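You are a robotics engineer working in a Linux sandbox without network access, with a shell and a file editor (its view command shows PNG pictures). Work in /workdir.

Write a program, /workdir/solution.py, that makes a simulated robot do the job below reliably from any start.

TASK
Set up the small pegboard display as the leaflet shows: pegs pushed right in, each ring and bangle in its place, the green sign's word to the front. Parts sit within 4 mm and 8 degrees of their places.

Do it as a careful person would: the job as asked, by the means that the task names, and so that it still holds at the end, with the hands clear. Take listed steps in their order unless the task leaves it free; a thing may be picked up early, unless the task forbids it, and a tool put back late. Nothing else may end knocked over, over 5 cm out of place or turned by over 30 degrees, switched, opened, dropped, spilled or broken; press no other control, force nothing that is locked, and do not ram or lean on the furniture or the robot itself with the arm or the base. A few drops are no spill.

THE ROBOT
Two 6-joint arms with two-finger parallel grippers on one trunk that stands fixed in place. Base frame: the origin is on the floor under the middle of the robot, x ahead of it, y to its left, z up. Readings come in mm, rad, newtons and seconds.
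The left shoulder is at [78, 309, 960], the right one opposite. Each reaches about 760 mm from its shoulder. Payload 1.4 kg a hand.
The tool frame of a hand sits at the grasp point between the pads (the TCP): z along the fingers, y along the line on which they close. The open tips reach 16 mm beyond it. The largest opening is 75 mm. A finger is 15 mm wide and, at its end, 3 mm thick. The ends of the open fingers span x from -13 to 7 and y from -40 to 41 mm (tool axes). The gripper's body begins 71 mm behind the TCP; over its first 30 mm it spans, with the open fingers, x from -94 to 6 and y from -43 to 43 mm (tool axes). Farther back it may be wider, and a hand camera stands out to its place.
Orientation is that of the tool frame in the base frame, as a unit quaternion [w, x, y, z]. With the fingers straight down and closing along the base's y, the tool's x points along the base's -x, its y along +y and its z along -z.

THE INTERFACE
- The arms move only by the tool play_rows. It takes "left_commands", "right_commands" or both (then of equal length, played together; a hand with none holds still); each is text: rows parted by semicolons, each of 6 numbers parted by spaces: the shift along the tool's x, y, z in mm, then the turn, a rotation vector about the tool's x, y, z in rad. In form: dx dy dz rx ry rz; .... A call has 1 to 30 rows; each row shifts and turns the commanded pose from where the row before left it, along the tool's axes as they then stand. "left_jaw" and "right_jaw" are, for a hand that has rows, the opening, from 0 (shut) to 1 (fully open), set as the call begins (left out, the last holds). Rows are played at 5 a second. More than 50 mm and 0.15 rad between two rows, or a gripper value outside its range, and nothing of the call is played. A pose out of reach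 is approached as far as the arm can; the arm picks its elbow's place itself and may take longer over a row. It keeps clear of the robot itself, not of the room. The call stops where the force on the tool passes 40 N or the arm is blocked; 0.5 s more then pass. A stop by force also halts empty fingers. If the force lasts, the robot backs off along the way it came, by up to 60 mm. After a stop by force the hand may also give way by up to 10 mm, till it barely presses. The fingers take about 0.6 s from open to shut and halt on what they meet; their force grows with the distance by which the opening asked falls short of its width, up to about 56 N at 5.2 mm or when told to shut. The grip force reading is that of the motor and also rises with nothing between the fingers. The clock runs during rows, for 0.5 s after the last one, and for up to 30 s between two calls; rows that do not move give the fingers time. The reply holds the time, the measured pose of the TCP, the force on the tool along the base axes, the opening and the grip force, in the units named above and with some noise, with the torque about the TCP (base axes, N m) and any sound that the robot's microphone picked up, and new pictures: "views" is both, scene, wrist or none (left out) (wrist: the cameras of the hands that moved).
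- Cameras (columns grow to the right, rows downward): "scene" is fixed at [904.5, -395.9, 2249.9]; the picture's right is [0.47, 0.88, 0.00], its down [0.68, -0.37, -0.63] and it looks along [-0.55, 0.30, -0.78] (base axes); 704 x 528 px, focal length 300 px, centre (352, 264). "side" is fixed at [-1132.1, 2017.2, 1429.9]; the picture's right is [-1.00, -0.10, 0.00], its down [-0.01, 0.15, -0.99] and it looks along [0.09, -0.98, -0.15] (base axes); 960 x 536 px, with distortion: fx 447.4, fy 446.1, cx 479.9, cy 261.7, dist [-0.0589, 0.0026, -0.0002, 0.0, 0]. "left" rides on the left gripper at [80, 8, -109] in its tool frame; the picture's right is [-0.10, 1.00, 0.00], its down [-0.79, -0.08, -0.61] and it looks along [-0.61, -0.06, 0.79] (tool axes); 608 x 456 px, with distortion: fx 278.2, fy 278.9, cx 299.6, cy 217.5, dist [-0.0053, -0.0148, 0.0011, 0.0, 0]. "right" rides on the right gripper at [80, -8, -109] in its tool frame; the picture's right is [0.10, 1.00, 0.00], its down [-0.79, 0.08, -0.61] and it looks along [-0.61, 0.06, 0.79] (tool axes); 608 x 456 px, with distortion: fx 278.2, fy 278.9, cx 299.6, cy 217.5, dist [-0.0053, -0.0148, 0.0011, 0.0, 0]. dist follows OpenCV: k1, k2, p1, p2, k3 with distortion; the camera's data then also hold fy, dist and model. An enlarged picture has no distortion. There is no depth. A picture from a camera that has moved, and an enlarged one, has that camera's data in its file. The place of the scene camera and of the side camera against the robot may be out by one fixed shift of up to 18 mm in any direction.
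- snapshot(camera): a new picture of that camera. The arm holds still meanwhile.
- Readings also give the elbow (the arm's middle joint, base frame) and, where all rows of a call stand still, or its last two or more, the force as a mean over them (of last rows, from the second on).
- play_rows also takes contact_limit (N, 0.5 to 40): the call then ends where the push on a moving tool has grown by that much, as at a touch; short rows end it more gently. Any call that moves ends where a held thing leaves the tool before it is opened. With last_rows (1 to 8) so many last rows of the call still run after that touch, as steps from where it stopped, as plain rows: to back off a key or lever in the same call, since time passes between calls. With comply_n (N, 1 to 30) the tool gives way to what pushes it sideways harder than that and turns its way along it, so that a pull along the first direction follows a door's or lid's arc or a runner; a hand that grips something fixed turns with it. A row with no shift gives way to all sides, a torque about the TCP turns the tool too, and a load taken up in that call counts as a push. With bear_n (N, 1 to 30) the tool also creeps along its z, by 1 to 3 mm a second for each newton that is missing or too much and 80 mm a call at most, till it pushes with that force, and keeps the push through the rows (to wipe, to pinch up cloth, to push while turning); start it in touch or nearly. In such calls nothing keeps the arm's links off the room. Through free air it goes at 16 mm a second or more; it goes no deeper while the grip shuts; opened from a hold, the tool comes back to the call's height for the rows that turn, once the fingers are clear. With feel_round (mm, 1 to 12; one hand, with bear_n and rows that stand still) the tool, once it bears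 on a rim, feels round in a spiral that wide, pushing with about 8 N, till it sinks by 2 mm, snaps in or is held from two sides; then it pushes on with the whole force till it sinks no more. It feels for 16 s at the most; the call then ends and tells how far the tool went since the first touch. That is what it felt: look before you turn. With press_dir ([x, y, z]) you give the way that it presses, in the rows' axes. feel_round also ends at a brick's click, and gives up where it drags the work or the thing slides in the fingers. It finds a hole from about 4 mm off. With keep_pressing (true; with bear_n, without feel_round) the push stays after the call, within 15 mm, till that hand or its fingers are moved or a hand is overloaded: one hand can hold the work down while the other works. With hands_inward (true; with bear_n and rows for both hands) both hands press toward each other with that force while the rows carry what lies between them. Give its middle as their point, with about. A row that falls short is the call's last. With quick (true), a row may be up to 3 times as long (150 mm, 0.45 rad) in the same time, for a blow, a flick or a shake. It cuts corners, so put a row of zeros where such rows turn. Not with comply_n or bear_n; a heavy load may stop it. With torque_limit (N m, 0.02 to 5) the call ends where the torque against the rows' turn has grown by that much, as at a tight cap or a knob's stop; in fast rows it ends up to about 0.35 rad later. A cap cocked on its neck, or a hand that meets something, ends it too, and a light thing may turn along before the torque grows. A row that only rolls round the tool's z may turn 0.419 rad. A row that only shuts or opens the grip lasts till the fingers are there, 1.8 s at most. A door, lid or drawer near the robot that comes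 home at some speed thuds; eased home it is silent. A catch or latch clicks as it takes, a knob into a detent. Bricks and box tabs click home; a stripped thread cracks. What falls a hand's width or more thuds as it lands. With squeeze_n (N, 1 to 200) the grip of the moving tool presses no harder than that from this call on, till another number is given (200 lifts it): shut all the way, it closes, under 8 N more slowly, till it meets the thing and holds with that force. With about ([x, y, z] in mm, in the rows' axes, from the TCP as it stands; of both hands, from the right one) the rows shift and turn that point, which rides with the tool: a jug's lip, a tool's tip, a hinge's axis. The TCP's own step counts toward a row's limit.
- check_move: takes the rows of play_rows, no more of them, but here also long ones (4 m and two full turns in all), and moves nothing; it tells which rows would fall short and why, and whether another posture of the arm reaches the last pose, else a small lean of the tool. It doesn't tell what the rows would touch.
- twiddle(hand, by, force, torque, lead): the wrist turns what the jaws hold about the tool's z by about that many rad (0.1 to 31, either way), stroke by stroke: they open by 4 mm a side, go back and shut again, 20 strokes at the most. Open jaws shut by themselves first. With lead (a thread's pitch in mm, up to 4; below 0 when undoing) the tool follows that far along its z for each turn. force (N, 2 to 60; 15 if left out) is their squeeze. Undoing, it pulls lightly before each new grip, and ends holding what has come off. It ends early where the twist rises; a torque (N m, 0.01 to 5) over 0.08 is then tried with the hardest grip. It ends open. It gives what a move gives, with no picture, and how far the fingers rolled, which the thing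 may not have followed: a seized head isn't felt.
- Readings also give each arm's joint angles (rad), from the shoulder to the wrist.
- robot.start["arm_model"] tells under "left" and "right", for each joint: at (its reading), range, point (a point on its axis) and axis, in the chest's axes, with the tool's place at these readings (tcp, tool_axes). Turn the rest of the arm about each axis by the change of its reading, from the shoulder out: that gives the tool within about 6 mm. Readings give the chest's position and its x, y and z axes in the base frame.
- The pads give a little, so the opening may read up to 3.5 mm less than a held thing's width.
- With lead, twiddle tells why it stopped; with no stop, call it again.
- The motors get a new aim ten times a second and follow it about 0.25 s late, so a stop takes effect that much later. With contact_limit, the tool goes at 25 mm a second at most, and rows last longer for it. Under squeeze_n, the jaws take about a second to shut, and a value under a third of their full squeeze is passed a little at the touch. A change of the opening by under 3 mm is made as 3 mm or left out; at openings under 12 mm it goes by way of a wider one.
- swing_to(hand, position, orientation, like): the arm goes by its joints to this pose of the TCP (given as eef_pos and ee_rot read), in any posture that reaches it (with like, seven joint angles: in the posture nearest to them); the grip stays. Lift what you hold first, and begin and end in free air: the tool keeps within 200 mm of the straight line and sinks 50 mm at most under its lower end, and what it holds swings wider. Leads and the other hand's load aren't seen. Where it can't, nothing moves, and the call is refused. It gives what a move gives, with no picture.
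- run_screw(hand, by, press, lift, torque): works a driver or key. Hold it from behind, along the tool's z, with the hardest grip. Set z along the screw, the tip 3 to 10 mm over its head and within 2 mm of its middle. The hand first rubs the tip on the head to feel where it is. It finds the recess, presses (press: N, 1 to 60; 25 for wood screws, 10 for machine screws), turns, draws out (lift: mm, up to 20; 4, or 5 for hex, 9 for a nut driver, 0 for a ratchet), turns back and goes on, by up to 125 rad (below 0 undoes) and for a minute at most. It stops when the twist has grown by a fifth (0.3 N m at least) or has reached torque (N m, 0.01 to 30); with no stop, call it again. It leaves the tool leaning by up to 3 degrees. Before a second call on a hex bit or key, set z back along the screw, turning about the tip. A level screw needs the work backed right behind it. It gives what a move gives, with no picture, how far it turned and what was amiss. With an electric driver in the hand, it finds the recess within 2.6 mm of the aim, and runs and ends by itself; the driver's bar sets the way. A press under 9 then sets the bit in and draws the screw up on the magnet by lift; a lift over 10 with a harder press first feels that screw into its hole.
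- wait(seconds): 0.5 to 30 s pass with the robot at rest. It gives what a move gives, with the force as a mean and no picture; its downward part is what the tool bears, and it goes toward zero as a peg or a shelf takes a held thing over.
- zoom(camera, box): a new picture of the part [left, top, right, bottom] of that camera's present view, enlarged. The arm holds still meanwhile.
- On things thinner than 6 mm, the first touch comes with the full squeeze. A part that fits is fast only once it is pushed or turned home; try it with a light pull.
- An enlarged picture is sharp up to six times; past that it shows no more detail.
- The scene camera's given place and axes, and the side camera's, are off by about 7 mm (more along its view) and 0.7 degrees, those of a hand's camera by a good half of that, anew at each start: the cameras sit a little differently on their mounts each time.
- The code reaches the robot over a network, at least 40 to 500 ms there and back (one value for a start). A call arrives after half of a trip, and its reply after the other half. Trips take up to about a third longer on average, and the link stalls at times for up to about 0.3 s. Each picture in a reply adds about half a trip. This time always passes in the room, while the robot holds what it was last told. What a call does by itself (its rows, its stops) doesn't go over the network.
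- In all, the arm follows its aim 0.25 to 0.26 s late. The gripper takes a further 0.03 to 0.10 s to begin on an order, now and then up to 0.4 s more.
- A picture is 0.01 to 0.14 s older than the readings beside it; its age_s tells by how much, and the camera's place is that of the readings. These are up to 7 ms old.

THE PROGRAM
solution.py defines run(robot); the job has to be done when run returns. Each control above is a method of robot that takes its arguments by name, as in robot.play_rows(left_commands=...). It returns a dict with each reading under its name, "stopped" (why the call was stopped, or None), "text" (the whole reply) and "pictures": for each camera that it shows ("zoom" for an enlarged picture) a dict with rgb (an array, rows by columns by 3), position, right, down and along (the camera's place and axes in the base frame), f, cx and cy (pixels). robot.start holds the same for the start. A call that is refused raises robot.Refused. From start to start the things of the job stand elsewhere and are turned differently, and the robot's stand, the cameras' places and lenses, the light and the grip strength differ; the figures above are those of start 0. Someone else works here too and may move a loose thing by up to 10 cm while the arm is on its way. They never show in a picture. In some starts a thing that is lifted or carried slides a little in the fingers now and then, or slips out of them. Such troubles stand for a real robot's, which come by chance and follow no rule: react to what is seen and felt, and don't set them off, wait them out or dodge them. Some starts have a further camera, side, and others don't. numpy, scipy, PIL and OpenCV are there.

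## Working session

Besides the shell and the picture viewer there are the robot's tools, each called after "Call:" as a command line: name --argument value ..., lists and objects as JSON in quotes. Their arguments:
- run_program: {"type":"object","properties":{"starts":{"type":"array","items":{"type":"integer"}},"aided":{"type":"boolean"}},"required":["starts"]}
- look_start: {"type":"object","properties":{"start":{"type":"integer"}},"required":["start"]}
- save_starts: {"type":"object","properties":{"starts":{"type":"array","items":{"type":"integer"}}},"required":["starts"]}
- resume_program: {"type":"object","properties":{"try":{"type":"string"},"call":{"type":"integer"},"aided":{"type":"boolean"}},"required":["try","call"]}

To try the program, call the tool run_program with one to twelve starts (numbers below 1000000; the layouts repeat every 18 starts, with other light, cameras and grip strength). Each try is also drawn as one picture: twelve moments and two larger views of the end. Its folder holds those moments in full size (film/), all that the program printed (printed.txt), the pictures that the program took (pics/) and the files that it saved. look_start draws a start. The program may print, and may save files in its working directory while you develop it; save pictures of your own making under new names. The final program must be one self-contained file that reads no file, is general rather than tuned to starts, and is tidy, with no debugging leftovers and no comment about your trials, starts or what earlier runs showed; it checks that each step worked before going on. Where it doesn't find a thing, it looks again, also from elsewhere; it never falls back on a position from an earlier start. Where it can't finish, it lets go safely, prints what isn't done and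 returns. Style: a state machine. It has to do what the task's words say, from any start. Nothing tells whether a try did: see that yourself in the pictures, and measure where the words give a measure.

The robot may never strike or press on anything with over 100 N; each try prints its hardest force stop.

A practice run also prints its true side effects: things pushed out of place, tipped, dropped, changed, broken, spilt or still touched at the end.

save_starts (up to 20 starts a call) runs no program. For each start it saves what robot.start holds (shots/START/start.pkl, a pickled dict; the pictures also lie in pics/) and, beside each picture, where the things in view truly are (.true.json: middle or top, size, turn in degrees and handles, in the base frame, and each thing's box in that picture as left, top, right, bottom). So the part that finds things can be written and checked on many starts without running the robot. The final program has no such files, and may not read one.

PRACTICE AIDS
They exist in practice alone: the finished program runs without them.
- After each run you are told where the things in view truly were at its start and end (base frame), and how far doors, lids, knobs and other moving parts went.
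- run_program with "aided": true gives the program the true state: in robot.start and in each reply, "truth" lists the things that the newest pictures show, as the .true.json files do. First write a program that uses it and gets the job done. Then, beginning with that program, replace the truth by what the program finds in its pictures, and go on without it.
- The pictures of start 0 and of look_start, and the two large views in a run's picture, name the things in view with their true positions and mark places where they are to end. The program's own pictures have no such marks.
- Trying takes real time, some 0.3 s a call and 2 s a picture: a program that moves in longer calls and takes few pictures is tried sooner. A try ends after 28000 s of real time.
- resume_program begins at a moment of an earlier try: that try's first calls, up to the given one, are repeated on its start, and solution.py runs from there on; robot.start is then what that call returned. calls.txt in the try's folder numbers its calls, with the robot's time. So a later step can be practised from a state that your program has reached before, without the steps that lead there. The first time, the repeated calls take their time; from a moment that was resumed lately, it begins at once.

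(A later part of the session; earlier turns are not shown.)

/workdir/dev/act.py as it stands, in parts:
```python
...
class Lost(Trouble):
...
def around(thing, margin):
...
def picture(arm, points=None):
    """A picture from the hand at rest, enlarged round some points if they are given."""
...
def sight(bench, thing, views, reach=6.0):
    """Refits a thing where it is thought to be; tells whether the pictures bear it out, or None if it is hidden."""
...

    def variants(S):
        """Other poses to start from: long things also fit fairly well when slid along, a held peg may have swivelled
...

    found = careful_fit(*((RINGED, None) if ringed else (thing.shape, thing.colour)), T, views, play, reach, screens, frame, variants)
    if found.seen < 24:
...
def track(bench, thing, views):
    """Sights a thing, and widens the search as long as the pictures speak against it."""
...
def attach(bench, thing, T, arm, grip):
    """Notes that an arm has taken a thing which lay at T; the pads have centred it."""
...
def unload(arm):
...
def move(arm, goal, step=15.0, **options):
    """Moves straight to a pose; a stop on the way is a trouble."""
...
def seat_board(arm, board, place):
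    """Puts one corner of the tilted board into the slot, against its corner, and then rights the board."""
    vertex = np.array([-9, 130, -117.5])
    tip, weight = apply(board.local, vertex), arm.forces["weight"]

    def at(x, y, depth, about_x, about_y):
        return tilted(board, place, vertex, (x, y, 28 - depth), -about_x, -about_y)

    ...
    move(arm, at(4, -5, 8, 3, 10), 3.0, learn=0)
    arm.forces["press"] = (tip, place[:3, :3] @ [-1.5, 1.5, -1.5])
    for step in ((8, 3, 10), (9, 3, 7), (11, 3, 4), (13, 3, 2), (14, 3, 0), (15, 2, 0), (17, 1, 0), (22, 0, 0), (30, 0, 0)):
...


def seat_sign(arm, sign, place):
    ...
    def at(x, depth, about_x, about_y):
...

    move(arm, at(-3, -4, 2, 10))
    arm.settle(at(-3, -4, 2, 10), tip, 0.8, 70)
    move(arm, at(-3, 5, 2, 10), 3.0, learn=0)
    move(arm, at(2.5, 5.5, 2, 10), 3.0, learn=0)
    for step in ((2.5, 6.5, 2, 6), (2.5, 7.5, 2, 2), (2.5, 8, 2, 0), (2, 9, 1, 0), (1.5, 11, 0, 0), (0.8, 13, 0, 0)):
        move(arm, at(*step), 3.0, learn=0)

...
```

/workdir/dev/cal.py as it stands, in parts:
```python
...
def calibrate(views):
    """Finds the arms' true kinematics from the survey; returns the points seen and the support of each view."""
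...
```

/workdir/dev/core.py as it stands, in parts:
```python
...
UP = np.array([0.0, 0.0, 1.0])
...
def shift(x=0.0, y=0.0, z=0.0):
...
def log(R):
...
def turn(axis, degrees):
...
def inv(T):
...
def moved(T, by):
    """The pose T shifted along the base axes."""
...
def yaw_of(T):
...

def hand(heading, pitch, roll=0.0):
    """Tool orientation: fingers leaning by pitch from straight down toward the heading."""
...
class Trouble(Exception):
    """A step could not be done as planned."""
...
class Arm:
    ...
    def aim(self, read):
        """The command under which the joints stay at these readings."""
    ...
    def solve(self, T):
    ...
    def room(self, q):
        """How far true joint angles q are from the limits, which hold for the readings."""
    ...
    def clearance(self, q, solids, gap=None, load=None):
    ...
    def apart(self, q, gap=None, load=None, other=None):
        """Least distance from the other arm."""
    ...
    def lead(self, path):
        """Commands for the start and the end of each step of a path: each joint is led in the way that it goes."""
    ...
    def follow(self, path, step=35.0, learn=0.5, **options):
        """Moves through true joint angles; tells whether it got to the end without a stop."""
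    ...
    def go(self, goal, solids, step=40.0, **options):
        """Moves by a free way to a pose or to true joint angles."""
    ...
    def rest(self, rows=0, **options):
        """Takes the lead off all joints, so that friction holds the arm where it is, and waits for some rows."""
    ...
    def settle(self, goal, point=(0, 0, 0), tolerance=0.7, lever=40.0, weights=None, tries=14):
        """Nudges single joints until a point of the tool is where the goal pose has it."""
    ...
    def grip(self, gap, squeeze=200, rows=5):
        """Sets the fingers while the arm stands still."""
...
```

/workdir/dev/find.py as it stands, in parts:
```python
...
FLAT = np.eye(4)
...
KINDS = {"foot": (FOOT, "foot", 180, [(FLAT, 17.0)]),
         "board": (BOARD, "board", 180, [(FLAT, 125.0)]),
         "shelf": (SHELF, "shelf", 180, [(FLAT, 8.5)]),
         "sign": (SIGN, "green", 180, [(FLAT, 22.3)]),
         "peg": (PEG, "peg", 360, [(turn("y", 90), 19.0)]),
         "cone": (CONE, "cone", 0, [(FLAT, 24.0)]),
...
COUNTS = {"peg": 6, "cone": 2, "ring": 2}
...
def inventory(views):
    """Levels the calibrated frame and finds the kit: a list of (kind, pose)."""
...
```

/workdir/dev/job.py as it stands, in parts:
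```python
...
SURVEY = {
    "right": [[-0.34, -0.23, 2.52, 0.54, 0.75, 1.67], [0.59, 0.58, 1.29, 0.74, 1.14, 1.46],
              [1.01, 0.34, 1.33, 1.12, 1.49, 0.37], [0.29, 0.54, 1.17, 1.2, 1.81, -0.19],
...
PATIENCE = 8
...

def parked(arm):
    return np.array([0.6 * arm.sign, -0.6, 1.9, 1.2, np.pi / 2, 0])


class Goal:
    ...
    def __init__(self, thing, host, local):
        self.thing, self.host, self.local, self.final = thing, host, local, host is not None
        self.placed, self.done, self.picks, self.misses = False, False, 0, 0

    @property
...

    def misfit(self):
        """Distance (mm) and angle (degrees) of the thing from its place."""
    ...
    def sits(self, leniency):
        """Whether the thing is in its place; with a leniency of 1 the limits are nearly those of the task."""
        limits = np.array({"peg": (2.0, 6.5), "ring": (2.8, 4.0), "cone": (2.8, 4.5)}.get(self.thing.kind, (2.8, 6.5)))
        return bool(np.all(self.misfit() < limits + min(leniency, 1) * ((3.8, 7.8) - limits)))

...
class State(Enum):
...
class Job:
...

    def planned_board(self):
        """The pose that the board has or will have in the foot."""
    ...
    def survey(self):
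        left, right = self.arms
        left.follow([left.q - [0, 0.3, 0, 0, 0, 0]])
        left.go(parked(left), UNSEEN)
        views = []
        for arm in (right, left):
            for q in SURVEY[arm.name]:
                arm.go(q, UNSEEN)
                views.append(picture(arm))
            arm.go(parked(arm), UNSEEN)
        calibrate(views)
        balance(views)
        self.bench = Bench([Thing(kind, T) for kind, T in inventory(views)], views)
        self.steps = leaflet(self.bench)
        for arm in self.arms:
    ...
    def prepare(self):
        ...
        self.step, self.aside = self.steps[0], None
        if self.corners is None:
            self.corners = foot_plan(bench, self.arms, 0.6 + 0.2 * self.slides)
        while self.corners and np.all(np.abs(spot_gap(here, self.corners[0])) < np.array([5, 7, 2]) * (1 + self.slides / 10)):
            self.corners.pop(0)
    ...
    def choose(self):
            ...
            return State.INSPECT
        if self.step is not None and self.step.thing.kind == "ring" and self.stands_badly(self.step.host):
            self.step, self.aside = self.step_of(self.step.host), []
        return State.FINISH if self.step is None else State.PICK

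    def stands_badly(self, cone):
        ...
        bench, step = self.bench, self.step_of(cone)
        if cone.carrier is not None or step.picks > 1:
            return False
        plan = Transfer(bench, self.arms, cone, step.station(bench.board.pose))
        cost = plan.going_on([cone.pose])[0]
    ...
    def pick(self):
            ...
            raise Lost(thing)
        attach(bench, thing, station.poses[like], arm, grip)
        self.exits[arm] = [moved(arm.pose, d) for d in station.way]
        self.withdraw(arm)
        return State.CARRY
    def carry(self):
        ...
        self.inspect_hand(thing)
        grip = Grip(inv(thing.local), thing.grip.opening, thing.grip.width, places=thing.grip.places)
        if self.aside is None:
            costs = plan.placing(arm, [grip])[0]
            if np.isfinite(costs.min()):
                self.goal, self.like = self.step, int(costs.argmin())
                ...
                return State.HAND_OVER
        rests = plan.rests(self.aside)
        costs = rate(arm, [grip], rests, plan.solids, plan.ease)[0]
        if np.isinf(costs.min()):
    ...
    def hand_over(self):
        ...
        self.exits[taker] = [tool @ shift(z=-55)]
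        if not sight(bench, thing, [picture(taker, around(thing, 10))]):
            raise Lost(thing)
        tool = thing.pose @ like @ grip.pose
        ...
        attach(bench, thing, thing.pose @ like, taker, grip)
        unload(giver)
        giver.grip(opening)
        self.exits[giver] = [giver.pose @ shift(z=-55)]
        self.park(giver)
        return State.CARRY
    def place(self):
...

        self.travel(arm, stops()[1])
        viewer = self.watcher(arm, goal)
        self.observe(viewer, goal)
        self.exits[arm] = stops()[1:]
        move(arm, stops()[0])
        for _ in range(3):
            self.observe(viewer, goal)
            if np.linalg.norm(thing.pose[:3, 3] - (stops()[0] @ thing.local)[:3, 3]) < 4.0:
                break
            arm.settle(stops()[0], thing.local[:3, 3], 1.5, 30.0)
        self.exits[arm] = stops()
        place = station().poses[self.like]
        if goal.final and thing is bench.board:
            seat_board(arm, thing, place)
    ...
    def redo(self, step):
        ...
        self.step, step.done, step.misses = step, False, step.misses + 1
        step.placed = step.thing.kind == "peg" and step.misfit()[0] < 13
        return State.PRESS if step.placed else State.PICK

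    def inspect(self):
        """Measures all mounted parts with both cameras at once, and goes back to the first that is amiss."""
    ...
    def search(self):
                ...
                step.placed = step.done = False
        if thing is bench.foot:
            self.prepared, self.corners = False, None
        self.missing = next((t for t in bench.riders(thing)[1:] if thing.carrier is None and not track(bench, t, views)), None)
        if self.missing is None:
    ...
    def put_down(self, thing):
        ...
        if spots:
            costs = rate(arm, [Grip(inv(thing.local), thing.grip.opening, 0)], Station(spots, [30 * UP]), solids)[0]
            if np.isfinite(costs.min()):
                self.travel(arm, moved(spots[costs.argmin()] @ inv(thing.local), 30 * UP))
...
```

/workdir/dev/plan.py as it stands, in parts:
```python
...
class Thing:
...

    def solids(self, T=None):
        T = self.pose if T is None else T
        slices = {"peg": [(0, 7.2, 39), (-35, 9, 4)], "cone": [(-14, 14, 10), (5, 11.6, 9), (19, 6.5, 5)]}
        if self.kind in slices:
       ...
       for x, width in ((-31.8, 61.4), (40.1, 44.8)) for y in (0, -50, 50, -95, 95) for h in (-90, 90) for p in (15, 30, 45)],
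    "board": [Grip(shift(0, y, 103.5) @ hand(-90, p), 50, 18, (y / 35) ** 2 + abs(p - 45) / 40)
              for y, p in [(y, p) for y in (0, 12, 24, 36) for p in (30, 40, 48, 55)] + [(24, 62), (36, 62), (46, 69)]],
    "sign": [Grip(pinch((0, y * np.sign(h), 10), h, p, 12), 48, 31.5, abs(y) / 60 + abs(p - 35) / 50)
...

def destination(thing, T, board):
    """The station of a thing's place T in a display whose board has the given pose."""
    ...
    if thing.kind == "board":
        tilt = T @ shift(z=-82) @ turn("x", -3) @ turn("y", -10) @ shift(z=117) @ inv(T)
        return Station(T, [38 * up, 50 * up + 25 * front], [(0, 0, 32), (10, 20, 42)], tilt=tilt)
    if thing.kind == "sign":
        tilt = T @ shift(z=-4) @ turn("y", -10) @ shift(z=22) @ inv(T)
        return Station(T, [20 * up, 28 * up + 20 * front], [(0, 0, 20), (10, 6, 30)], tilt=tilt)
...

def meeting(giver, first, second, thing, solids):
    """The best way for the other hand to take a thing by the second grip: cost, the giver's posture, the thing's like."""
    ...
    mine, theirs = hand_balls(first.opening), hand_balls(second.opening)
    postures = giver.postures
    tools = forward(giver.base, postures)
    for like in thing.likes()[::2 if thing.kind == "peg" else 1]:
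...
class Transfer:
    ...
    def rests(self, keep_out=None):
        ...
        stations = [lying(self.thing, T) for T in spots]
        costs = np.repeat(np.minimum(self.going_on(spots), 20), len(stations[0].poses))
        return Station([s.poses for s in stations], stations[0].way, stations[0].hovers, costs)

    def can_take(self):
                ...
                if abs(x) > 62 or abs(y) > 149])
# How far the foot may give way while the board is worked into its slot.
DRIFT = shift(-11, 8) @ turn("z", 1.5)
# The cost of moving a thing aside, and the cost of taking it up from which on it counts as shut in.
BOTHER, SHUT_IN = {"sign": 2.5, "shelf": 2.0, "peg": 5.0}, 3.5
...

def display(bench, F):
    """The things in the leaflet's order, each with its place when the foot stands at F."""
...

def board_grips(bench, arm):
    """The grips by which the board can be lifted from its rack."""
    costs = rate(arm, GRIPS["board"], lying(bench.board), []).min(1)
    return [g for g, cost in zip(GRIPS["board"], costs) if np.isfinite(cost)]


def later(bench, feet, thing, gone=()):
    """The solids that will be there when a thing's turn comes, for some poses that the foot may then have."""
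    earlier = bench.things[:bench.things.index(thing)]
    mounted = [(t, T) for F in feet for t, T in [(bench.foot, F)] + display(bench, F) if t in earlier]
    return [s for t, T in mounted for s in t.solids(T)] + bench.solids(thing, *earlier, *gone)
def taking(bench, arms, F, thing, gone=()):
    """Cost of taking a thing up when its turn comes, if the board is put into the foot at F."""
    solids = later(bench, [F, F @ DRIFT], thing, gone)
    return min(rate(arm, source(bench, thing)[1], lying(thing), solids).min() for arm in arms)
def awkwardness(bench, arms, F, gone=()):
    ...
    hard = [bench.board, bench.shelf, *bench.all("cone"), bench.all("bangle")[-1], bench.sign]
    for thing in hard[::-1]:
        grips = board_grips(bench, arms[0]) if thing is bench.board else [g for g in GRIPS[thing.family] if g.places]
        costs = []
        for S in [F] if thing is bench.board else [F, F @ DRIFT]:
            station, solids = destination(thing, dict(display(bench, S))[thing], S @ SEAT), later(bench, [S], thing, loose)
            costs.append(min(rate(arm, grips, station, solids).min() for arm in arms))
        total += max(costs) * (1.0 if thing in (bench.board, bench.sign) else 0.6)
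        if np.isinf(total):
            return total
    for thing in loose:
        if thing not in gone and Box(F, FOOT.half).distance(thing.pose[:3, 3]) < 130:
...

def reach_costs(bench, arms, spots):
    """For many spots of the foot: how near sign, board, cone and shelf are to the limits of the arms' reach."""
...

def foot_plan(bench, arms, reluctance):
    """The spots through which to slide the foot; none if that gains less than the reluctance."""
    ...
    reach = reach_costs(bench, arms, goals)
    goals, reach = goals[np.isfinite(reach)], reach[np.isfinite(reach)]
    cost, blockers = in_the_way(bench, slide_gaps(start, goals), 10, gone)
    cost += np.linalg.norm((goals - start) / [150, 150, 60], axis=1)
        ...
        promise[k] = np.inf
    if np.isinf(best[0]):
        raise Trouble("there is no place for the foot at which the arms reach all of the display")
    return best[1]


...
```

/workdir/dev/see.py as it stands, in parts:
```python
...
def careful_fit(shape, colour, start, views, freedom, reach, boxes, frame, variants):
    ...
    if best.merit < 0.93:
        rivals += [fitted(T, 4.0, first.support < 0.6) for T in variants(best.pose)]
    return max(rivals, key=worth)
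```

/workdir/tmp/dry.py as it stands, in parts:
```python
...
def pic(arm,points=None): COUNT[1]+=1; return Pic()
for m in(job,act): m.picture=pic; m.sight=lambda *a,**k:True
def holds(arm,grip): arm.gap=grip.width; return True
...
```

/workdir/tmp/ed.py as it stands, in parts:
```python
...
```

```bash
cd /workdir; grep -n "shelf held" runs/061_start55/log.txt | sed 's/  */ /g' | cut -c1-130 | head -14; for k in shelf cone ring "orange\|pink\|teal\|purple" sign board peg; do echo -n "$k: "; cat runs/061_start*/log.txt | grep "sight \($k\) held" | python3 -c "
import sys,re,numpy as np
m=[0.4*float(a)+0.6*float(b) for l in sys.stdin for a,b in re.findall(r'sup (\S+)/(\S+)',l)]
print(len(m),np.percentile(m,[0,5,25,50,75]).round(2))"; done; sed -n 1,60p dev/cal.py
```

```text
273:[570] sight shelf held sup 0.95/0.95 n 107 d [-0.7 0.7 0.2] [-0.1 -0. 0.2] err [-1.9 1.7 1.9]
275:[573] sight shelf held sup 0.93/0.97 n 108 d [-0. -0.1 -0.1] [ 0.1 -0.1 0. ] err [-0.1 0.5 -0.2]
276:[577] sight shelf held sup 0.85/0.85 n 242 d [ 2. 0.6 -1.7] [-1.4 0.1 1.2] err [-1.2 -0.3 1.3]
280:[588] sight shelf held sup 0.80/0.94 n 87 d [ 0.1 0.6 -0.3] [ 0.1 -0. 0.3] err [-0.6 -0.2 1.8]
283:[592] sight shelf held sup 0.50/0.52 n 124 d [-1.6 1.2 -1.8] [-2.8 1.6 -0.2] err [ 4.2 -4.5 2.1]
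286:[595] sight shelf held sup 0.50/0.50 n 127 d [ 0.1 0.2 -0.2] [ 0.1 -0.3 -0.3] err [ 4.7 -3.9 1.7]
290:[600] sight shelf held sup 0.55/0.56 n 124 d [ 1. 0. -1.6] [ 0.2 1.1 -0.5] err [ 2.2 -3.2 1.3]
294:[606] sight shelf held sup 0.51/0.52 n 127 d [ 0.9 0.1 -0.9] [-0.1 0.3 0.1] err [ 1.9 -3.5 1.7]
300:[625] sight shelf held sup 0.56/0.60 n 123 d [-0.2 -0. 0.1] [ 0. -0.2 0. ] err [ 0.9 -5.8 2.2]
305:[628] sight shelf held sup 0.51/0.58 n 125 d [ 0.1 0. -0. ] [-0.2 0.1 0.3] err [ 0.7 -5.6 1.9]
308:[631] sight shelf held sup 0.54/0.54 n 123 d [ 0.3 0.1 -0.3] [ 0.2 0.1 -0.3] err [ 0.2 -3.6 2.9]
312:[640] sight shelf held sup 0.52/0.54 n 127 d [ 0.4 0.1 -0.3] [-0.1 -0.9 0.1] err [ 0.1 -2.6 3.3]
316:[651] sight shelf held sup 0.54/0.56 n 123 d [ 0.5 -0. -0.8] [ 0.3 0.6 -0.4] err [-0.8 -1.3 2.3]
322:[667] sight shelf held sup 0.93/0.91 n 128 d [-0.2 -1. 3.7] [0.1 1.3 0.8] err [ 0. -2.4 1.7]
shelf: 98 [0.5  0.55 0.9  0.97 0.98]
cone: 129 [0.   0.63 0.89 0.93 0.96]
ring: 62 [0.66 0.81 0.84 0.9  0.96]
orange\|pink\|teal\|purple: 145 [0.64 0.71 0.77 0.8  0.83]
sign: 31 [0.67 0.68 0.74 0.76 0.81]
board: 22 [0.9  0.91 0.93 0.95 0.97]
peg: 495 [0.68 0.79 0.86 0.9  0.95]
from core import *
#BEGIN


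# ---------------------------------------------------------------- pictures

class View:
    """A picture of a hand camera with the arm's state at that moment."""

    def __init__(self, arm, picture):
        self.arm, self.read, self.way, self.gap = arm, arm.read, arm.way, arm.gap
        self.effort = arm.effort(arm.read)
        self.rgb = np.ascontiguousarray(picture["rgb"][..., :3])
        self.size = np.array(self.rgb.shape[1::-1])
        self.f = np.array([picture["f"], picture.get("fy", picture["f"])])
        self.centre = np.array([picture["cx"], picture["cy"]])
        self.dist = np.array(picture.get("dist", np.zeros(5)), float)
        self.wobble, self.blurs = np.zeros(6), {}
        self.place()
        self.open = self.free()

    def blurred(self, sigma):
        sigma = max(round(sigma * 2) / 2, 0.5)
        if sigma not in self.blurs:
            self.blurs = {sigma: cv2.GaussianBlur(self.rgb.astype(np.float32), (0, 0), sigma)}
        return self.blurs[sigma]

    def place(self):
        self.q = self.read + self.arm.error(self.read, self.way, self.effort) + self.wobble
        self.tool = forward(self.arm.base, self.q)
        self.pose = self.tool @ self.arm.mount
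        self.eye = self.pose[:3, 3]

    def corrected(self, by):
        self.pose = by @ self.pose
        self.eye = self.pose[:3, 3]
        return self

    def project(self, points):
        """Pixels of points in the base frame; points behind the camera land far outside."""
        local = (np.asarray(points) - self.eye) @ self.pose[:3, :3]
        x = local[..., :2] / np.maximum(local[..., 2:], 1e-3)
        r = np.minimum((x ** 2).sum(-1, keepdims=True), 2.5)
        k1, k2, p1, p2, _ = self.dist
        cross = 2 * x[..., :1] * x[..., 1:]
        x = x * (1 + k1 * r + k2 * r * r) + cross * [p1, p2] + (r + 2 * np.minimum(x * x, 2.5)) * [p2, p1]
        return x * self.f + self.centre

    def normalised(self, pixels):
        K = np.array([[self.f[0], 0, self.centre[0]], [0, self.f[1], self.centre[1]], [0, 0, 1]])
        return cv2.undistortPoints(np.reshape(pixels, (-1, 1, 2)).astype(float), K, self.dist)[:, 0]

    def rays(self, pixels):
        return unit(np.c_[self.normalised(pixels), np.ones(len(pixels))] @ self.pose[:3, :3].T)

    def on_plane(self, pixels, z):
        rays = self.rays(pixels)
        return self.eye + rays * ((z - self.eye[2]) / np.minimum(rays[:, 2], -1e-3))[:, None]

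    def free(self, margin=(3, 1.5, 3)):
```

```bash
cd /workdir/tmp; cat > e1.py <<'EOF'
from ed import *
sub('see.py','for T in variants(best.pose)]','for T in variants(best)]')
cut('act.py','    def variants(S):','    found = careful_fit','''    def variants(best):
        """Other poses to start from: a held thing may have swivelled or slid between the pads, long things also fit
        fairly well when slid along, a cone may stand on the rim of its recess, and holes are found only from close by."""
        S, slips = best.pose, []
        if thing.holder and (thing.kind == "peg" or best.merit < 0.7):
            slips = [turn("y", a) for a in (-16, -8, 8, 16)]
            if best.merit < 0.7:
                slips += [turn("y", a) for a in (-32, -24, 24, 32)] + [shift(-6), shift(6), shift(z=6), shift(z=12)]
            slips = [frame @ slip @ inv(frame) @ T for slip in slips]
        if thing.kind == "peg":
            return slips + [S @ shift(z=z) for z in (-5, 5)]
        if thing.kind == "cone" and thing.carrier is bench.shelf:
            return [T @ shift(z=-22) @ turn(axis, a) @ shift(z=24) for axis in "xy" for a in (-9, 9)]
        if thing.carrier is bench.foot:
            ticks = 7 * np.arange(-(reach // 7), reach // 7 + 1)
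            return [T @ shift(x, y) for x in ticks for y in ticks]
        slides = (-30, -20, -10, 10, 20, 30) if thing.carrier is None else (-6, 6) * (thing.kind == "sign")
        return slips + [S @ shift(y=y) for y in slides if thing.shape.half[1] > 60]

''')
sub('act.py','''    move(arm, at(-3, -4, 2, 10))
    arm.settle(at(-3, -4, 2, 10), tip, 0.8, 70)
    move(arm, at(-3, 5, 2, 10), 3.0, learn=0)
    move(arm, at(2.5, 5.5, 2, 10), 3.0, learn=0)
    for step in ((2.5, 6.5, 2, 6), (2.5, 7.5, 2, 2), (2.5, 8, 2, 0), (2, 9, 1, 0), (1.5, 11, 0, 0), (0.8, 13, 0, 0)):
''','''    move(arm, at(-5, -4, 2, 13))
    arm.settle(at(-5, -4, 2, 13), tip, 0.8, 70)
    for step in ((-5, 5.5, 2, 13), (3.5, 6, 2, 13), (3.5, 6.5, 2, 7), (3, 7.5, 2, 2), (3, 8, 2, 0), (2, 9, 1, 0),
                 (1.5, 11, 0, 0), (0.8, 13, 0, 0)):
''')
sub('core.py','''def hand(heading''','''def differ(A, B, distance, degrees):
    """Whether two poses are farther apart than a distance or an angle."""
    return np.linalg.norm((A - B)[:3, 3]) > distance or np.linalg.norm(log(A[:3, :3].T @ B[:3, :3])) > np.radians(degrees)


def hand(heading''')
sub('plan.py','turn("y", -10) @ shift(z=22)','turn("y", -13) @ shift(z=22)',
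'''        costs = np.repeat(np.minimum(self.going_on(spots), 20), len(stations[0].poses))
        return Station([s.poses for s in stations], stations[0].way, stations[0].hovers, costs)
''','''        costs, places = np.minimum(self.going_on(spots), 20), np.array(spots)[:, :3, 3]
        # A place from which it cannot go on is still the better, the nearer it is to one from which it can.
        costs = np.min(costs + np.linalg.norm(places[:, None] - places, axis=2) / 60 + 8 * (1 - np.eye(len(spots))), 1)
        return Station([s.poses for s in stations], stations[0].way, stations[0].hovers, np.repeat(costs, len(stations[0].poses)))
''',
'''    """The grips by which the board can be lifted from its rack."""
''','''    """The grips by which the board can be lifted from its rack, or the one by which it is held."""
    if bench.board.holder:
        return [bench.board.held_by()]
''',
'''    def solids(self, T=None):
        T = self.pose if T is None else T
        slices''','''    def held_by(self):
        """The grip as it has been measured."""
        return Grip(inv(self.local), self.grip.opening, self.grip.width, places=self.grip.places)

    def solids(self, T=None):
        T = self.pose if T is None else T
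        slices''')
sub('job.py',
'''        self.placed, self.done, self.picks, self.misses = False, False, 0, 0
''','''        self.placed, self.done, self.picks, self.misses, self.allowance = False, False, 0, 0, np.zeros(3)
''',
'''    def misfit(self):''','''    def aim(self, tool):
        """The shift off its place with which the thing is let go, in the axes of what it goes on.

        The pegs droop, which brings the shelf forward, and a bangle tends toward the side of the camera."""
        if not self.final:
            return np.zeros(3)
        R = self.host.pose[:3, :3]
        if self.thing.family == "bangle":
            return R @ ((self.allowance - 1.6 * R.T @ tool[:3, 0]) * [0, 1, 0])
        return R @ [1.0 * (self.thing.kind == "shelf"), 0, 0]

    def misfit(self):''',
'''        limits = np.array({"peg": (2.0, 6.5), "ring": (2.8, 4.0), "cone": (2.8, 4.5)}.get(self.thing.kind, (2.8, 6.5)))
''','''        limits = np.array(LIMITS.get(self.thing.family, (2.8, 6.5)))
''',
'''

def parked(arm):''','''# By how many millimetres and degrees a thing may be off at the first go.
LIMITS = {"peg": (2.0, 6.5), "ring": (2.8, 4.0), "cone": (2.8, 4.5), "bangle": (2.6, 6.5)}


def parked(arm):''',
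'''        left.follow([left.q - [0, 0.3, 0, 0, 0, 0]])
        left.go(parked(left), UNSEEN)
        views = []
        for arm in (right, left):
            for q in SURVEY[arm.name]:
                arm.go(q, UNSEEN)
                views.append(picture(arm))
            arm.go(parked(arm), UNSEEN)
        calibrate(views)
        balance(views)
        self.bench = Bench([Thing(kind, T) for kind, T in inventory(views)], views)
''','''        rounds, views = self.troubles[None], []
        if not rounds:
            left.follow([left.q - [0, 0.3, 0, 0, 0, 0]])
        left.go(parked(left), UNSEEN)
        for arm in (right, left):
            for q in SURVEY[arm.name]:
                # Each further round looks from somewhat other places.
                others = q + np.random.default_rng(rounds).normal(0, 0.12 * (rounds > 0), (40, 6))
                good = (arm.clearance(others, UNSEEN) > 15) & (arm.room(others) > 0.1) & (arm.apart(others) > 50)
                arm.go(others[good.argmax()] if good.any() else q, UNSEEN)
                views.append(picture(arm))
            arm.go(parked(arm), UNSEEN)
        calibrate(views)
        balance(views)
        things = [Thing(kind, T) for kind, T in inventory(views)]
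        missing = Counter({kind: COUNTS.get(kind, 1) for kind in KINDS}) - Counter(t.kind for t in things)
        if missing:
            raise Trouble("not seen: " + ", ".join(missing))
        self.bench = Bench(things, views)
''',
'''        if self.step is not None and self.step.thing.kind == "ring" and self.stands_badly(self.step.host):
            self.step, self.aside = self.step_of(self.step.host), []
        return State.FINISH if self.step is None else State.PICK
''','''        if self.step is None:
            return State.FINISH
        if self.step.thing.kind == "ring" and self.stands_badly(self.step.host):
            self.step, self.aside = self.step_of(self.step.host), []
        return State.CARRY if self.step.thing.holder else State.PICK
''',
'''        if cone.carrier is not None or step.picks > 1:
            return False
''','''        if cone.carrier is not None or step.picks > 2:
            return cone.carrier is not None
''',
'''        attach(bench, thing, station.poses[like], arm, grip)
''','''        attach(bench, thing, station.poses[like], arm, grip)
        self.step.placed = self.step.done = False
''',
'''        grip = Grip(inv(thing.local), thing.grip.opening, thing.grip.width, places=thing.grip.places)
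        if self.aside is None:
            costs = plan.placing(arm, [grip])[0]
''','''        grip = thing.held_by()
        if self.aside is None:
            costs = plan.placing(arm, [grip])[0]
            if thing is self.bench.board and (np.isinf(costs.min()) or not self.prepared):
                self.prepared, self.corners = False, None
                self.stand_by(arm)
                return State.PREPARE
''',
'''    def planned_board(self):''','''    def stand_by(self, arm):
        """Takes the board that an arm holds out of the way, to high over its rack."""
        solids, board = self.bench.solids(), self.bench.board
        poses = [moved(turn("z", yaw), [x, 340 * arm.sign, 930]) @ inv(board.local)
                 for x in range(330, 600, 40) for yaw in range(0, 360, 15)]
        q = arm.solve(np.array(poses))
        self.travel(arm, q[np.argmax(np.minimum(100 * arm.room(q), arm.clearance(q, solids)))])

    def planned_board(self):''',
'''        self.travel(arm, stops()[1])
        viewer = self.watcher(arm, goal)
        self.observe(viewer, goal)
        self.exits[arm] = stops()[1:]
        move(arm, stops()[0])
        for _ in range(3):
            self.observe(viewer, goal)
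''','''        self.travel(arm, stops()[1])
        viewer, planned = self.watcher(arm, goal), thing.local
        self.observe(viewer, goal)
        if differ(planned, thing.local, 10, 10):
            raise Trouble("the %s has shifted in the hand" % thing.kind)
        self.exits[arm], first = stops()[1:], goal.place
        move(arm, stops()[0])
        for _ in range(3):
            self.observe(viewer, goal)
            if differ(first, goal.place, 9, 180):
                raise Trouble("the place of the %s has moved" % thing.kind)
''',
'''        place = station().poses[self.like]
        if goal.final and thing is bench.board:''','''        place = moved(station().poses[self.like], goal.aim(arm.pose))
        if goal.final and thing is bench.board:''',
'''        step.placed = step.thing.kind == "peg" and step.misfit()[0] < 13
        return State.PRESS if step.placed else State.PICK
''','''        step.placed = step.thing.kind == "peg" and step.misfit()[0] < 13
        step.allowance = np.clip(step.allowance - 0.6 * (inv(step.host.pose) @ step.thing.pose - step.local)[:3, 3], -3, 3)
        return State.PRESS if step.placed else State.CHOOSE
''',
'''        if thing is bench.foot:
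            self.prepared, self.corners = False, None
''','''        if thing is bench.foot and bench.board.carrier is not thing:
            self.prepared, self.corners = False, None
''',
'''            costs = rate(arm, [Grip(inv(thing.local), thing.grip.opening, 0)], Station(spots, [30 * UP]), solids)[0]
''','''            costs = rate(arm, [thing.held_by()], Station(spots, [30 * UP]), solids)[0]
''')
EOF
python e1.py; grep -n "def differ" -A3 ../dev/core.py
```

```text
67:def differ(A, B, distance, degrees):
68-    """Whether two poses are farther apart than a distance or an angle."""
69-    return np.linalg.norm((A - B)[:3, 3]) > distance or np.linalg.norm(log(A[:3, :3].T @ B[:3, :3])) > np.radians(degrees)
70-
```

```bash
cd /workdir/tmp; cat pv.py | head -30; cat ow.py; cat > t1.py <<'EOF'
from ow import *
from pv import *
b,A,_=world(10)
for t in b.things: print(t.kind,t.pose[:2,3].round(),round(yaw_of(t.pose)),end='; ')
EOF
export OMP_NUM_THREADS=1 OPENBLAS_NUM_THREADS=1; python t1.py
```

```text
"plan view of a bench"
from ow import *
COL=dict(foot=(60,120,180),board=(200,200,200),shelf=(80,100,200),sign=(60,160,60),peg=(40,140,220),cone=(220,140,60),ring=(0,220,255),orange=(0,140,255),teal=(160,160,0),pink=(200,120,255),purple=(200,40,140))
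S=0.42
def px(p): return np.int32(np.round(np.stack([(520-np.asarray(p)[...,1])*S,(860-np.asarray(p)[...,0])*S],-1)))
def poly(im,s,c,t=-1):
    pts=apply(s.pose,np.array([(a,b,d) for a in(-1,1) for b in(-1,1) for d in(-1,1)])*s.half)
    if isinstance(s,Can) and abs(s.pose[2,2])>.9: cv2.circle(im,tuple(px(s.pose[:3,3]).tolist()),int(s.half[0]*S),c,t)
    elif t<0: cv2.fillConvexPoly(im,cv2.convexHull(px(pts)),c)
    else: cv2.polylines(im,[cv2.convexHull(px(pts))],True,c,t)
def planview(b,label='',feet=()):
    im=np.full((int(700*S),int(1020*S),3),255,np.uint8)
    y,x=np.mgrid[:im.shape[0],:im.shape[1]]; P=np.stack([860-y/S,520-x/S,0*x+TABLE+1.],-1)
    im[b.clutter[0].distance(P)<0]=(170,170,170)
    poly(im,b.rack,(0,0,0),1); poly(im,b.cradle,(0,0,0),1)
    for t in b.things:
        for s in t.solids(): poly(im,s,COL[t.kind])
    F=b.foot.pose; cv2.line(im,tuple(px(apply(F,[8,-130,0])).tolist()),tuple(px(apply(F,[8,130,0])).tolist()),(0,0,0),2)
    cv2.circle(im,tuple(px(apply(F,[-45,0,0])).tolist()),2,(0,0,0),-1)
    for F in feet: poly(im,Box(F,FOOT.half),(0,0,255),1)
    for x in(400,500,600,700): cv2.line(im,tuple(px([x,520]).tolist()),tuple(px([x,495]).tolist()),(0,0,0),1)
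    cv2.putText(im,label,(5,im.shape[0]-6),0,.5,(0,0,0)); im[:,-1]=0; im[-1]=0
    return im
if __name__=='__main__':
    ims=[]
    for L in range(18):
        b,A,V=world(L); ims.append(planview(b,'L%d'%L))
        pickle.dump((b,A),open('b%d.pkl'%L,'wb')) if 0 else None
    sheet(ims,4,'m.png')
"offline world"
from tr import *
from plan import *
def world(L):
    b,A,E=pickle.load(open('/workdir/tmp/w%d.pkl'%L,'rb'))
    for a in A: a.postures=easy_postures(a); a.read=park(a); a.way=np.zeros(6)
    for t in b.things: t.shape=KINDS[t.kind][0]; t.tried=Counter(); t.seen=0
    b.put_in_order()
    return b,A,None
Arm.routes=0; Arm.synchronous=True
foot [660. -49.] -174; board [536. 271.] 79; peg [517.  83.] 151; peg [495.  53.] 150; peg [474.  23.] 150; peg [452.  -6.] 157; peg [432. -35.] 152; peg [410. -64.] 151; shelf [437. 170.] 88; ring [ 545. -148.] 0; cone [ 479. -136.] 0; ring [ 714. -277.] 0; cone [ 766. -239.] 0; orange [ 413. -231.] 0; teal [ 423. -338.] 0; pink [ 527. -226.] 0; purple [ 531. -325.] 0; sign [634. 164.] 90; 
```

```bash
cd /workdir/tmp; cat > t1.py <<'EOF'
from ow import *
from pv import *
ims=[]
for L in (10,12):
    b,A,_=world(L); ims.append(planview(b,'L%d'%L,[standing(np.array([618,-139,-35.]))] if L==10 else []))
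cv2.imwrite('m.png',cv2.resize(np.hstack(ims),None,fx=1.3,fy=1.3))
EOF
export OMP_NUM_THREADS=1 OPENBLAS_NUM_THREADS=1; python t1.py; cat fm.py
```

```text
"mount costs by thing over foot spots (no loose things)"
from ow import *
import time
np.set_printoptions(precision=1,suppress=True,linewidth=200)
b,A,_=world(int(sys.argv[1]))
def costs(F):
    solids=b.foot.solids(F); out=[]
    for th,T in display(b,F):
        grips=board_grips(b,A[0]) if th is b.board else [g for g in GRIPS[th.family] if g.places]
        st=destination(th,T,F@SEAT); t=time.time()
        out.append([rate(a,grips,st,solids).min() for a in A]); TT[th.family]=TT.get(th.family,0)+time.time()-t
        solids=solids+th.solids(T)
    return np.array(out)
TT={}
print('board pegs*6 shelf cones*2 bangles*4 sign')
for yaw in (-10,0,10,20,30):
  for y in (-100,0,100):
    for x in (480,520,560,600,640):
        c=costs(standing([x,y,yaw])).min(1)
        print(yaw,y,x,' '.join('%4.1f'%v if v<99 else '   -' for v in c))
print({k:round(v/75,3) for k,v in TT.items()})
```

View /workdir/tmp/m.png

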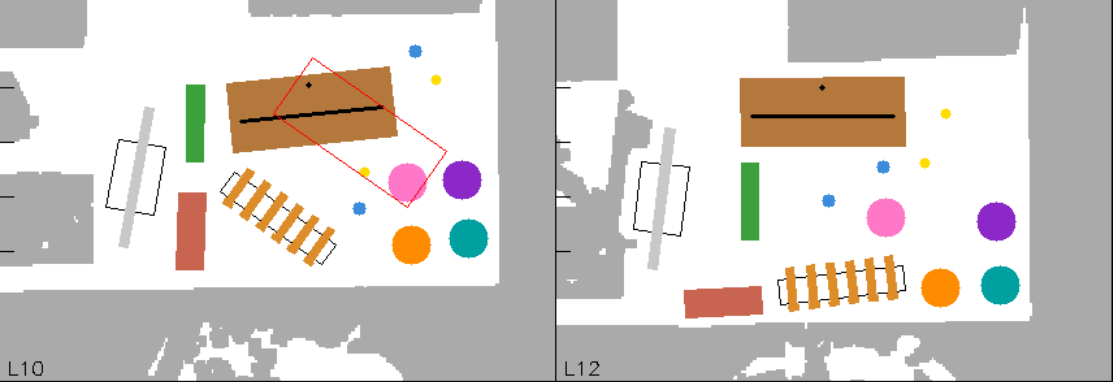

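```bash
cd /workdir/tmp; cat > e1.py <<'EOF'
from ed import *
sub('plan.py',
'''    "board": [Grip(shift(0, y, 103.5) @ hand(-90, p), 50, 18, (y / 35) ** 2 + abs(p - 45) / 40)
''','''    "board": [Grip(shift(0, y, 103.5) @ hand(-90, p), 50, 18, (y / 35) ** 2 + abs(p - 45) / 40, picks)
              for picks in (True, False)
''',
'''turn("x", -3) @ turn("y", -10) @ shift(z=117)''','''turn("x", -3 * side_of(T)) @ turn("y", -10) @ shift(z=117)''',
'''def destination(thing, T, board):''','''def side_of(T):
    """1 if the display at T is turned so that the left arm reaches along its top, -1 if the right arm does."""
    return 1 if yaw_of(T) > -14 else -1


def destination(thing, T, board):''',
'''def meeting(giver, first, second, thing, solids):''','''def upright_postures(arm, grip, ys):
    """Joint angles that hold the board upright over the bench."""
    poses = [moved(turn("z", yaw), [x, y, z]) for x in range(320, 600, 40) for y in ys for z in (915, 945)
             for yaw in range(0, 360, 10)]
    q = arm.solve(np.array(poses) @ grip.pose)
    return q[arm.room(q) > 0.1]


def meeting(giver, first, second, thing, solids):''',
'''    postures = giver.postures
''','''    postures = upright_postures(giver, first, range(-160, 161, 40)) if thing.kind == "board" else giver.postures
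''',
'''# How far the foot may give way while the board is worked into its slot.
DRIFT = shift(-11, 8) @ turn("z", 1.5)
''','',
'''def display(bench, F):''','''def drifted(F):
    """Where the foot may get to while the board is worked into its slot."""
    return F @ shift(-11, 8 * side_of(F)) @ turn("z", 1.5 * side_of(F))


def display(bench, F):''',
'[F, F @ DRIFT], thing, gone)','[F, drifted(F)], thing, gone)')
cut('plan.py','def board_grips','def later','''def board_grips(bench, arm):
    """The grips by which an arm has the board, or can lift it from its rack, or else can take it over."""
    if bench.board.holder is arm:
        return [bench.board.held_by()]
    costs = rate(arm, GRIPS["board"], lying(bench.board), []).min(1)
    lifting = [g for g, cost in zip(GRIPS["board"], costs) if g.picks and np.isfinite(cost)]
    return lifting if lifting and not bench.board.holder else [g for g in GRIPS["board"] if not g.picks]


''')
cut('plan.py','''    for thing in hard[::-1]:''','''        total += max(costs)''','''    for thing in hard[::-1]:
        grips, users, feet = [g for g in GRIPS[thing.family] if g.places], arms, [F, drifted(F)]
        if thing is bench.board:
            users, feet = [arm for arm in arms if arm.sign == side_of(F)], [F]
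            grips = board_grips(bench, users[0])
        costs = []
        for S in feet:
            station, solids = destination(thing, dict(display(bench, S))[thing], S @ SEAT), later(bench, [S], thing, loose)
            costs.append(min(rate(arm, grips, station, solids).min() for arm in users))
''')
cut('plan.py','def reach_costs','''        costs = []
        for arm in users:''','''def reach_costs(bench, lead, spots):
    """For many spots of the foot: how near sign, board, cone and shelf are to the limits of the arms' reach."""
    total, F = np.zeros(len(spots)), standing(spots[0])
    for thing, T, grips, users in (
            (bench.sign, SIGN_PLACE, GRIPS["sign"], [lead]), (bench.board, FLAT, board_grips(bench, lead), [lead]),
            (bench.all("cone")[0], SHELF_PLACE @ RECESSES[lead.sign > 0], GRIPS["cone"][:2], [lead]),
            (bench.shelf, SHELF_PLACE, [g for g in GRIPS["shelf"] if g.places], [lead, lead.other])):
        station, left = destination(thing, F @ SEAT @ T, F @ SEAT), np.isfinite(total)
        tools = station.poses[None] @ np.array([g.pose for g in grips])[:, None]
        stops = (standing(spots[left]) @ inv(F))[:, None, None, None] @ station.stops(tools)[[0, 1, -2, -1]]
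''')
cut('plan.py','def foot_plan','''    goals, reach = goals[np.isfinite''','''def foot_plan(bench, lead, reluctance):
    """The spots through which to slide the foot so that an arm can take the lead in building the display.

    There are none if sliding gains less than the reluctance; where no place will do, the result is None."""
    arms, start = [lead, lead.other], spot_of(bench.foot.pose)
    corners, gone = [], []
    if abs(start[2]) > 75:
        centre, gone = turning_place(bench, start)
        start = np.r_[centre[:2], 24.0 * lead.sign]
        corners = [centre, start]
    goals = np.array([(x, y, a * lead.sign) for x in np.arange(476, 680, 8.0) for y in start[1] + np.arange(-135, 136, 15.0)
                      for a in np.arange(-4, 45, 4.0) if side_of(turn("z", a * lead.sign)) == lead.sign])
    reach = reach_costs(bench, lead, goals)
''')
sub('plan.py','''    if np.isinf(best[0]):
        raise Trouble("there is no place for the foot at which the arms reach all of the display")
    return best[1]
''','''    return best[1] if np.isfinite(best[0]) else None
''')
sub('act.py','''    vertex = np.array([-9, 130, -117.5])
''','''    vertex = np.array([-9, 130 * arm.sign, -117.5])
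''','(x, y, 28 - depth), -about_x, -about_y)','(x, y * arm.sign, 28 - depth), -about_x * arm.sign, -about_y)',
'@ [-1.5, 1.5, -1.5])','@ [-1.5, 1.5 * arm.sign, -1.5])')
cut('job.py','    def stand_by','    def planned_board','''    def stand_by(self, arm):
        """Takes the board that an arm holds out of the way."""
        q = upright_postures(arm, self.bench.board.held_by(), [340 * arm.sign])
        if len(q):
            self.travel(arm, q[np.argmax(np.minimum(100 * arm.room(q), arm.clearance(q, self.bench.solids())))])

''')
sub('job.py','[F, F @ DRIFT]','[F, drifted(F)]',
'''        if self.corners is None:
            self.corners = foot_plan(bench, self.arms, 0.6 + 0.2 * self.slides)
''','''        for lead in self.arms[::side_of(bench.foot.pose) if self.slides else 1]:
            if self.corners is None:
                self.corners = foot_plan(bench, lead, 0.6 + 0.2 * self.slides)
        if self.corners is None:
            raise Trouble("there is no place for the foot at which the arms reach all of the display")
''',
'''        if self.aside is None:
            costs = plan.placing(arm, [grip])[0]
            if thing is self.bench.board and (np.isinf(costs.min()) or not self.prepared):
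                self.prepared, self.corners = False, None
                self.stand_by(arm)
                return State.PREPARE
''','''        if self.aside is None and self.prepared:
            costs = plan.placing(arm, [grip])[0]
''',
'''        rests = plan.rests(self.aside)
        costs = rate''','''        if thing is self.bench.board:
            self.prepared, self.corners, self.troubles[self.step] = False, None, self.troubles[self.step] + 1
            self.stand_by(arm)
            return State.PREPARE if self.troubles[self.step] < PATIENCE else State.FINISH
        rests = plan.rests(self.aside)
        costs = rate''',
'''        if not sight(bench, thing, [picture(taker, around(thing, 10))]):
''','''        if thing is not bench.board and not track(bench, thing, [picture(taker, around(thing, 10))]):
''',
'''        unload(giver)
        giver.grip(opening)
''','''        unload(giver)
        taker.rest()
        giver.grip(opening)
''')
EOF
python e1.py; grep -n DRIFT ../dev/*.py; sed -i 's/s.bench.foot.pose@shift(-8+5\*r\[0\],6+5\*r\[1\])@turn(.z.,1.2+1.5\*r\[2\])/s.bench.foot.pose@shift(-8+5*r[0],(6+5*r[1])*side_of(s.bench.foot.pose))@turn("z",(1.2+1.5*r[2])*side_of(s.bench.foot.pose))/' dry.py; sed -i 's/m.picture=pic; m.sight=lambda \*a,\*\*k:True/m.picture=pic; m.sight=m.track=lambda *a,**k:True/' dry.py; export OMP_NUM_THREADS=1 OPENBLAS_NUM_THREADS=1; (python dry.py 10 > d1.txt 2>&1 & python dry.py 12 > d2.txt 2>&1; wait); cat d1.txt d2.txt | cut -c1-1500
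```

```text
Traceback (most recent call last):
  File "/workdir/tmp/dry.py", line 57, in <module>
    try: j.run(State.PREPARE)
         ~~~~~^^^^^^^^^^^^^^^
  File "/workdir/dev/job.py", line 119, in run
    state = self.enter(state)
  File "/workdir/tmp/dry.py", line 33, in enter
    try: n=getattr(s,state.name.lower())()
           ~~~~~~~~~~~~~~~~~~~~~~~~~~~~~^^
  File "/workdir/dev/job.py", line 294, in prepare
    self.corners = foot_plan(bench, lead, 0.6 + 0.2 * self.slides)
                   ~~~~~~~~~^^^^^^^^^^^^^^^^^^^^^^^^^^^^^^^^^^^^^^
  File "/workdir/dev/plan.py", line 649, in foot_plan
    cost, blockers = in_the_way(bench, slide_gaps(start, goals), 10, gone)
                                       ~~~~~~~~~~^^^^^^^^^^^^^^
  File "/workdir/dev/plan.py", line 616, in slide_gaps
    return rim_gaps(start + (goals - start)[:, None] * np.linspace(0.15, 1, 7)[:, None])
  File "/workdir/dev/plan.py", line 611, in rim_gaps
    points = (RIM @ np.swapaxes(T[..., :3, :3], -1, -2) + T[..., None, :3, 3] - 11 * UP).reshape(len(ways), -1, 3)
ValueError: cannot reshape array of size 0 into shape (0,newaxis,3)
L10  [0, 0] 4s
L12 (PREPARE 20s) | ~cone:r6 rest[412, -26] | ~cone:r7 rest[370, 198] | ~sign:l2 rest[622, 478] slide[571.0, 105.0, 168.0] slide[572.0, 104.0, 90.0] slide[536.0, 89.0, 36.0] | board:l2 q1.4 | peg:r4 > | peg:r3 > | peg:r2 > | peg:r3 > | peg:r2 > | peg:r2 > | shelf:l10 > | ring:r3 q1.7 | cone:l2 q1.5 | ring:r5 q1.5 | cone:l0 q1.4 | orange:r6 | teal:r0 | pink:l3 | purple:r0 | sign:l3 q1.2 [558, 211] 100s
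```

```bash
cd /workdir/tmp; cat > t1.py <<'EOF'
from ow import *
np.set_printoptions(precision=1,suppress=True,linewidth=200)
b,A,_=world(10)
print(turning_place(b,spot_of(b.foot.pose)), len(board_grips(b,A[1])),[g.picks for g in board_grips(b,A[1])][:3])
for s in ([618,-139,-35.],[600,-139,-30],[560,-100,-24]):
    F=standing(np.array(s)); solids=b.foot.solids(F); out=[]
    for th,T in display(b,F):
        grips=[g for g in GRIPS[th.family] if g.places]
        st=destination(th,T,F@SEAT)
        out.append([rate(a,grips,st,solids).min() for a in A]); solids=solids+th.solids(T)
    print(np.array(out).T, reach_costs(b,A[1],np.array([s])),awkwardness(b,A,F))
EOF
export OMP_NUM_THREADS=1 OPENBLAS_NUM_THREADS=1; python t1.py
```

```text
(array([ 662. ,  -89.5, -174. ]), [<plan.Thing object at 0x7f48beed73f0>, <plan.Thing object at 0x7f48bf426c60>, <plan.Thing object at 0x7f48bf426990>, <plan.Thing object at 0x7f48bef52390>]) 19 [False, False, False]
[[inf 1.  1.  0.7 0.6 0.6 0.6 1.3 inf inf 1.  1.  1.  2.  inf]
 [inf 1.  0.9 1.  0.7 0.6 0.7 1.2 inf inf 1.7 1.2 1.3 2.3 2.2]] [inf] inf
[[inf 1.1 1.1 0.7 0.7 0.7 0.6 1.3 inf inf 1.1 1.  1.1 2.  inf]
 [inf 0.8 1.  1.1 0.6 0.7 0.8 1.2 inf 2.5 1.2 1.2 1.3 2.2 2.2]] [inf] inf
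[[inf 1.7 1.5 0.8 0.8 0.7 0.7 1.8 inf inf 1.2 1.1 1.  2.  inf]
 [inf 0.9 1.2 1.3 0.6 0.7 0.8 1.3 inf 1.9 1.2 1.3 1.3 2.2 1.4]] [inf] inf
```

```bash
cd /workdir/tmp; cat > t1.py <<'EOF'
from ow import *
np.set_printoptions(precision=1,suppress=True,linewidth=200)
b,A,_=world(10)
print([np.degrees(a.offset) for a in A],[a.base[:3,3] for a in A])
for a in A:
  print(a.name)
  for yaw in (20,28,36,44):
    for y in (60,100,140,180):
      row=''
      for x in range(500,660,20):
        F=standing(np.array([x,y*a.sign,yaw*a.sign])); solids=b.foot.solids(F); c=''
        for th,T in display(b,F):
            if th.kind in('board','cone','sign'):
                grips=[g for g in GRIPS[th.family] if g.places]
                c+=th.kind[0] if np.isfinite(rate(a,grips,destination(th,T,F@SEAT),solids).min()) else '.'
            solids=solids+th.solids(T)
        row+=' '+c
      print(yaw,'%3d'%y,row)
EOF
export OMP_NUM_THREADS=1 OPENBLAS_NUM_THREADS=1; python t1.py
```

```text
[array([ 0.9,  0.7, -0.3,  0.1,  0.1,  0.7]), array([ 0.5,  0.3, -0.1, -2.1, -0.7,  3. ])] [array([ 56.2, 301. , 959.3]), array([  55.7, -301. ,  960. ])]
left
20  60  bccs bccs bccs bccs bccs bcc. bcc. bc..
20 100  bccs bccs bccs bccs bccs bcc. bcc. bc..
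20 140  bccs bccs bccs bccs bccs bcc. bcc. bc..
20 180  bccs bccs bccs bccs bcc. bcc. bcc. .cc.
28  60  bccs bccs bccs bccs bccs bc.s bc.s bc..
28 100  bccs bccs bccs bccs bccs bccs bccs bc..
28 140  bccs bccs bccs bccs bccs bccs bccs bcc.
28 180  bccs bccs bccs bccs bccs bccs bcc. bcc.
36  60  bccs bccs bccs bccs bccs bccs bccs bc.s
36 100  bccs bccs bccs bccs bccs bccs bccs bccs
36 140  bccs bccs bccs bccs bccs bccs bc.s bc.s
36 180  bccs bccs bccs bccs bccs bccs bccs bccs
44  60  bccs bccs bccs bccs bccs bccs bc.s bc.s
44 100  bccs bccs bccs bccs bccs bccs bc.s bc.s
44 140  bccs bccs bccs bccs bccs bccs bccs bccs
44 180  bccs bccs bccs bccs bccs bccs bccs bccs
right
20  60  ..cs ..cs ..cs ..cs ..cs ..c. .... ....
20 100  .ccs .ccs .ccs ..cs ..cs ..c. .... ....
20 140  .ccs .ccs .ccs .ccs .ccs .cc. .... ....
20 180  .ccs .ccs .ccs ..cs ..c. ..c. ..c. ..c.
28  60  .ccs .ccs .ccs ...s ...s ...s ...s ....
28 100  .ccs .ccs ..cs ..cs ..cs ..cs ...s ....
28 140  .ccs .ccs .ccs ..cs ..cs ..cs ..cs ..c.
28 180  .ccs .ccs .ccs .ccs .ccs ..cs .... ....
36  60  ..cs ..cs ..cs ..cs ..cs ..cs ...s ...s
36 100  .ccs .ccs ..cs ..cs ..cs ..cs ..cs ...s
36 140  .ccs .ccs .ccs .ccs .ccs ...s ...s ...s
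36 180  .ccs .ccs .ccs ..cs ..cs ..cs ..cs ...s
44  60  .ccs .ccs ..cs ...s ...s ...s ...s ...s
44 100  .ccs .ccs ..cs ..cs ..cs ...s ...s ...s
44 140  .ccs .ccs ..cs ..cs ..cs ..cs ..cs ...s
44 180  .ccs .ccs .ccs .ccs ..cs ..cs ..cs ..cs
```

```bash
cd /workdir/tmp; cat > e1.py <<'EOF'
from ed import *
sub('plan.py',
'''    "board": [Grip(shift(0, y, 103.5) @ hand(-90, p), 50, 18, (y / 35) ** 2 + abs(p - 45) / 40, picks)
              for picks in (True, False)
''','''    "board": [Grip(shift(0, y * side, 103.5) @ hand(-90 * side, p), 50, 18, (y / 35) ** 2 + abs(p - 45) / 40, side > 0)
              for side in (1, -1)
''',
'''    goals, reach = goals[np.isfinite(reach)], reach[np.isfinite(reach)]
''','''    if np.isinf(reach).all():
        return None
    goals, reach = goals[np.isfinite(reach)], reach[np.isfinite(reach)]
''')
EOF
python e1.py; export OMP_NUM_THREADS=1 OPENBLAS_NUM_THREADS=1; (python dry.py 10 > d1.txt 2>&1 & python dry.py 28 > d2.txt 2>&1; wait); cat d1.txt d2.txt | cut -c1-1500
```

```text
L10 | ~ring:r3 rest[384, 44] | ~cone:r6 rest[426, 100] | ~cone:r15 rest[370, 2] | ~orange:r2 rest[384, -152] | ~teal:r7 rest[384, -348] | ~pink:r9 rest[664, -334] 
   TROUBLE PICK purple: no hand can take the purple @['pick'] [102, 36] 44s
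L28 | ~ring:r3 rest[384, 44] | ~cone:r15 rest[370, 2] | ~orange:r7 rest[398, -152] | ~pink:r9 rest[664, -334] 
   TROUBLE PICK purple: no hand can take the purple @['pick'] [68, 24] 34s
```

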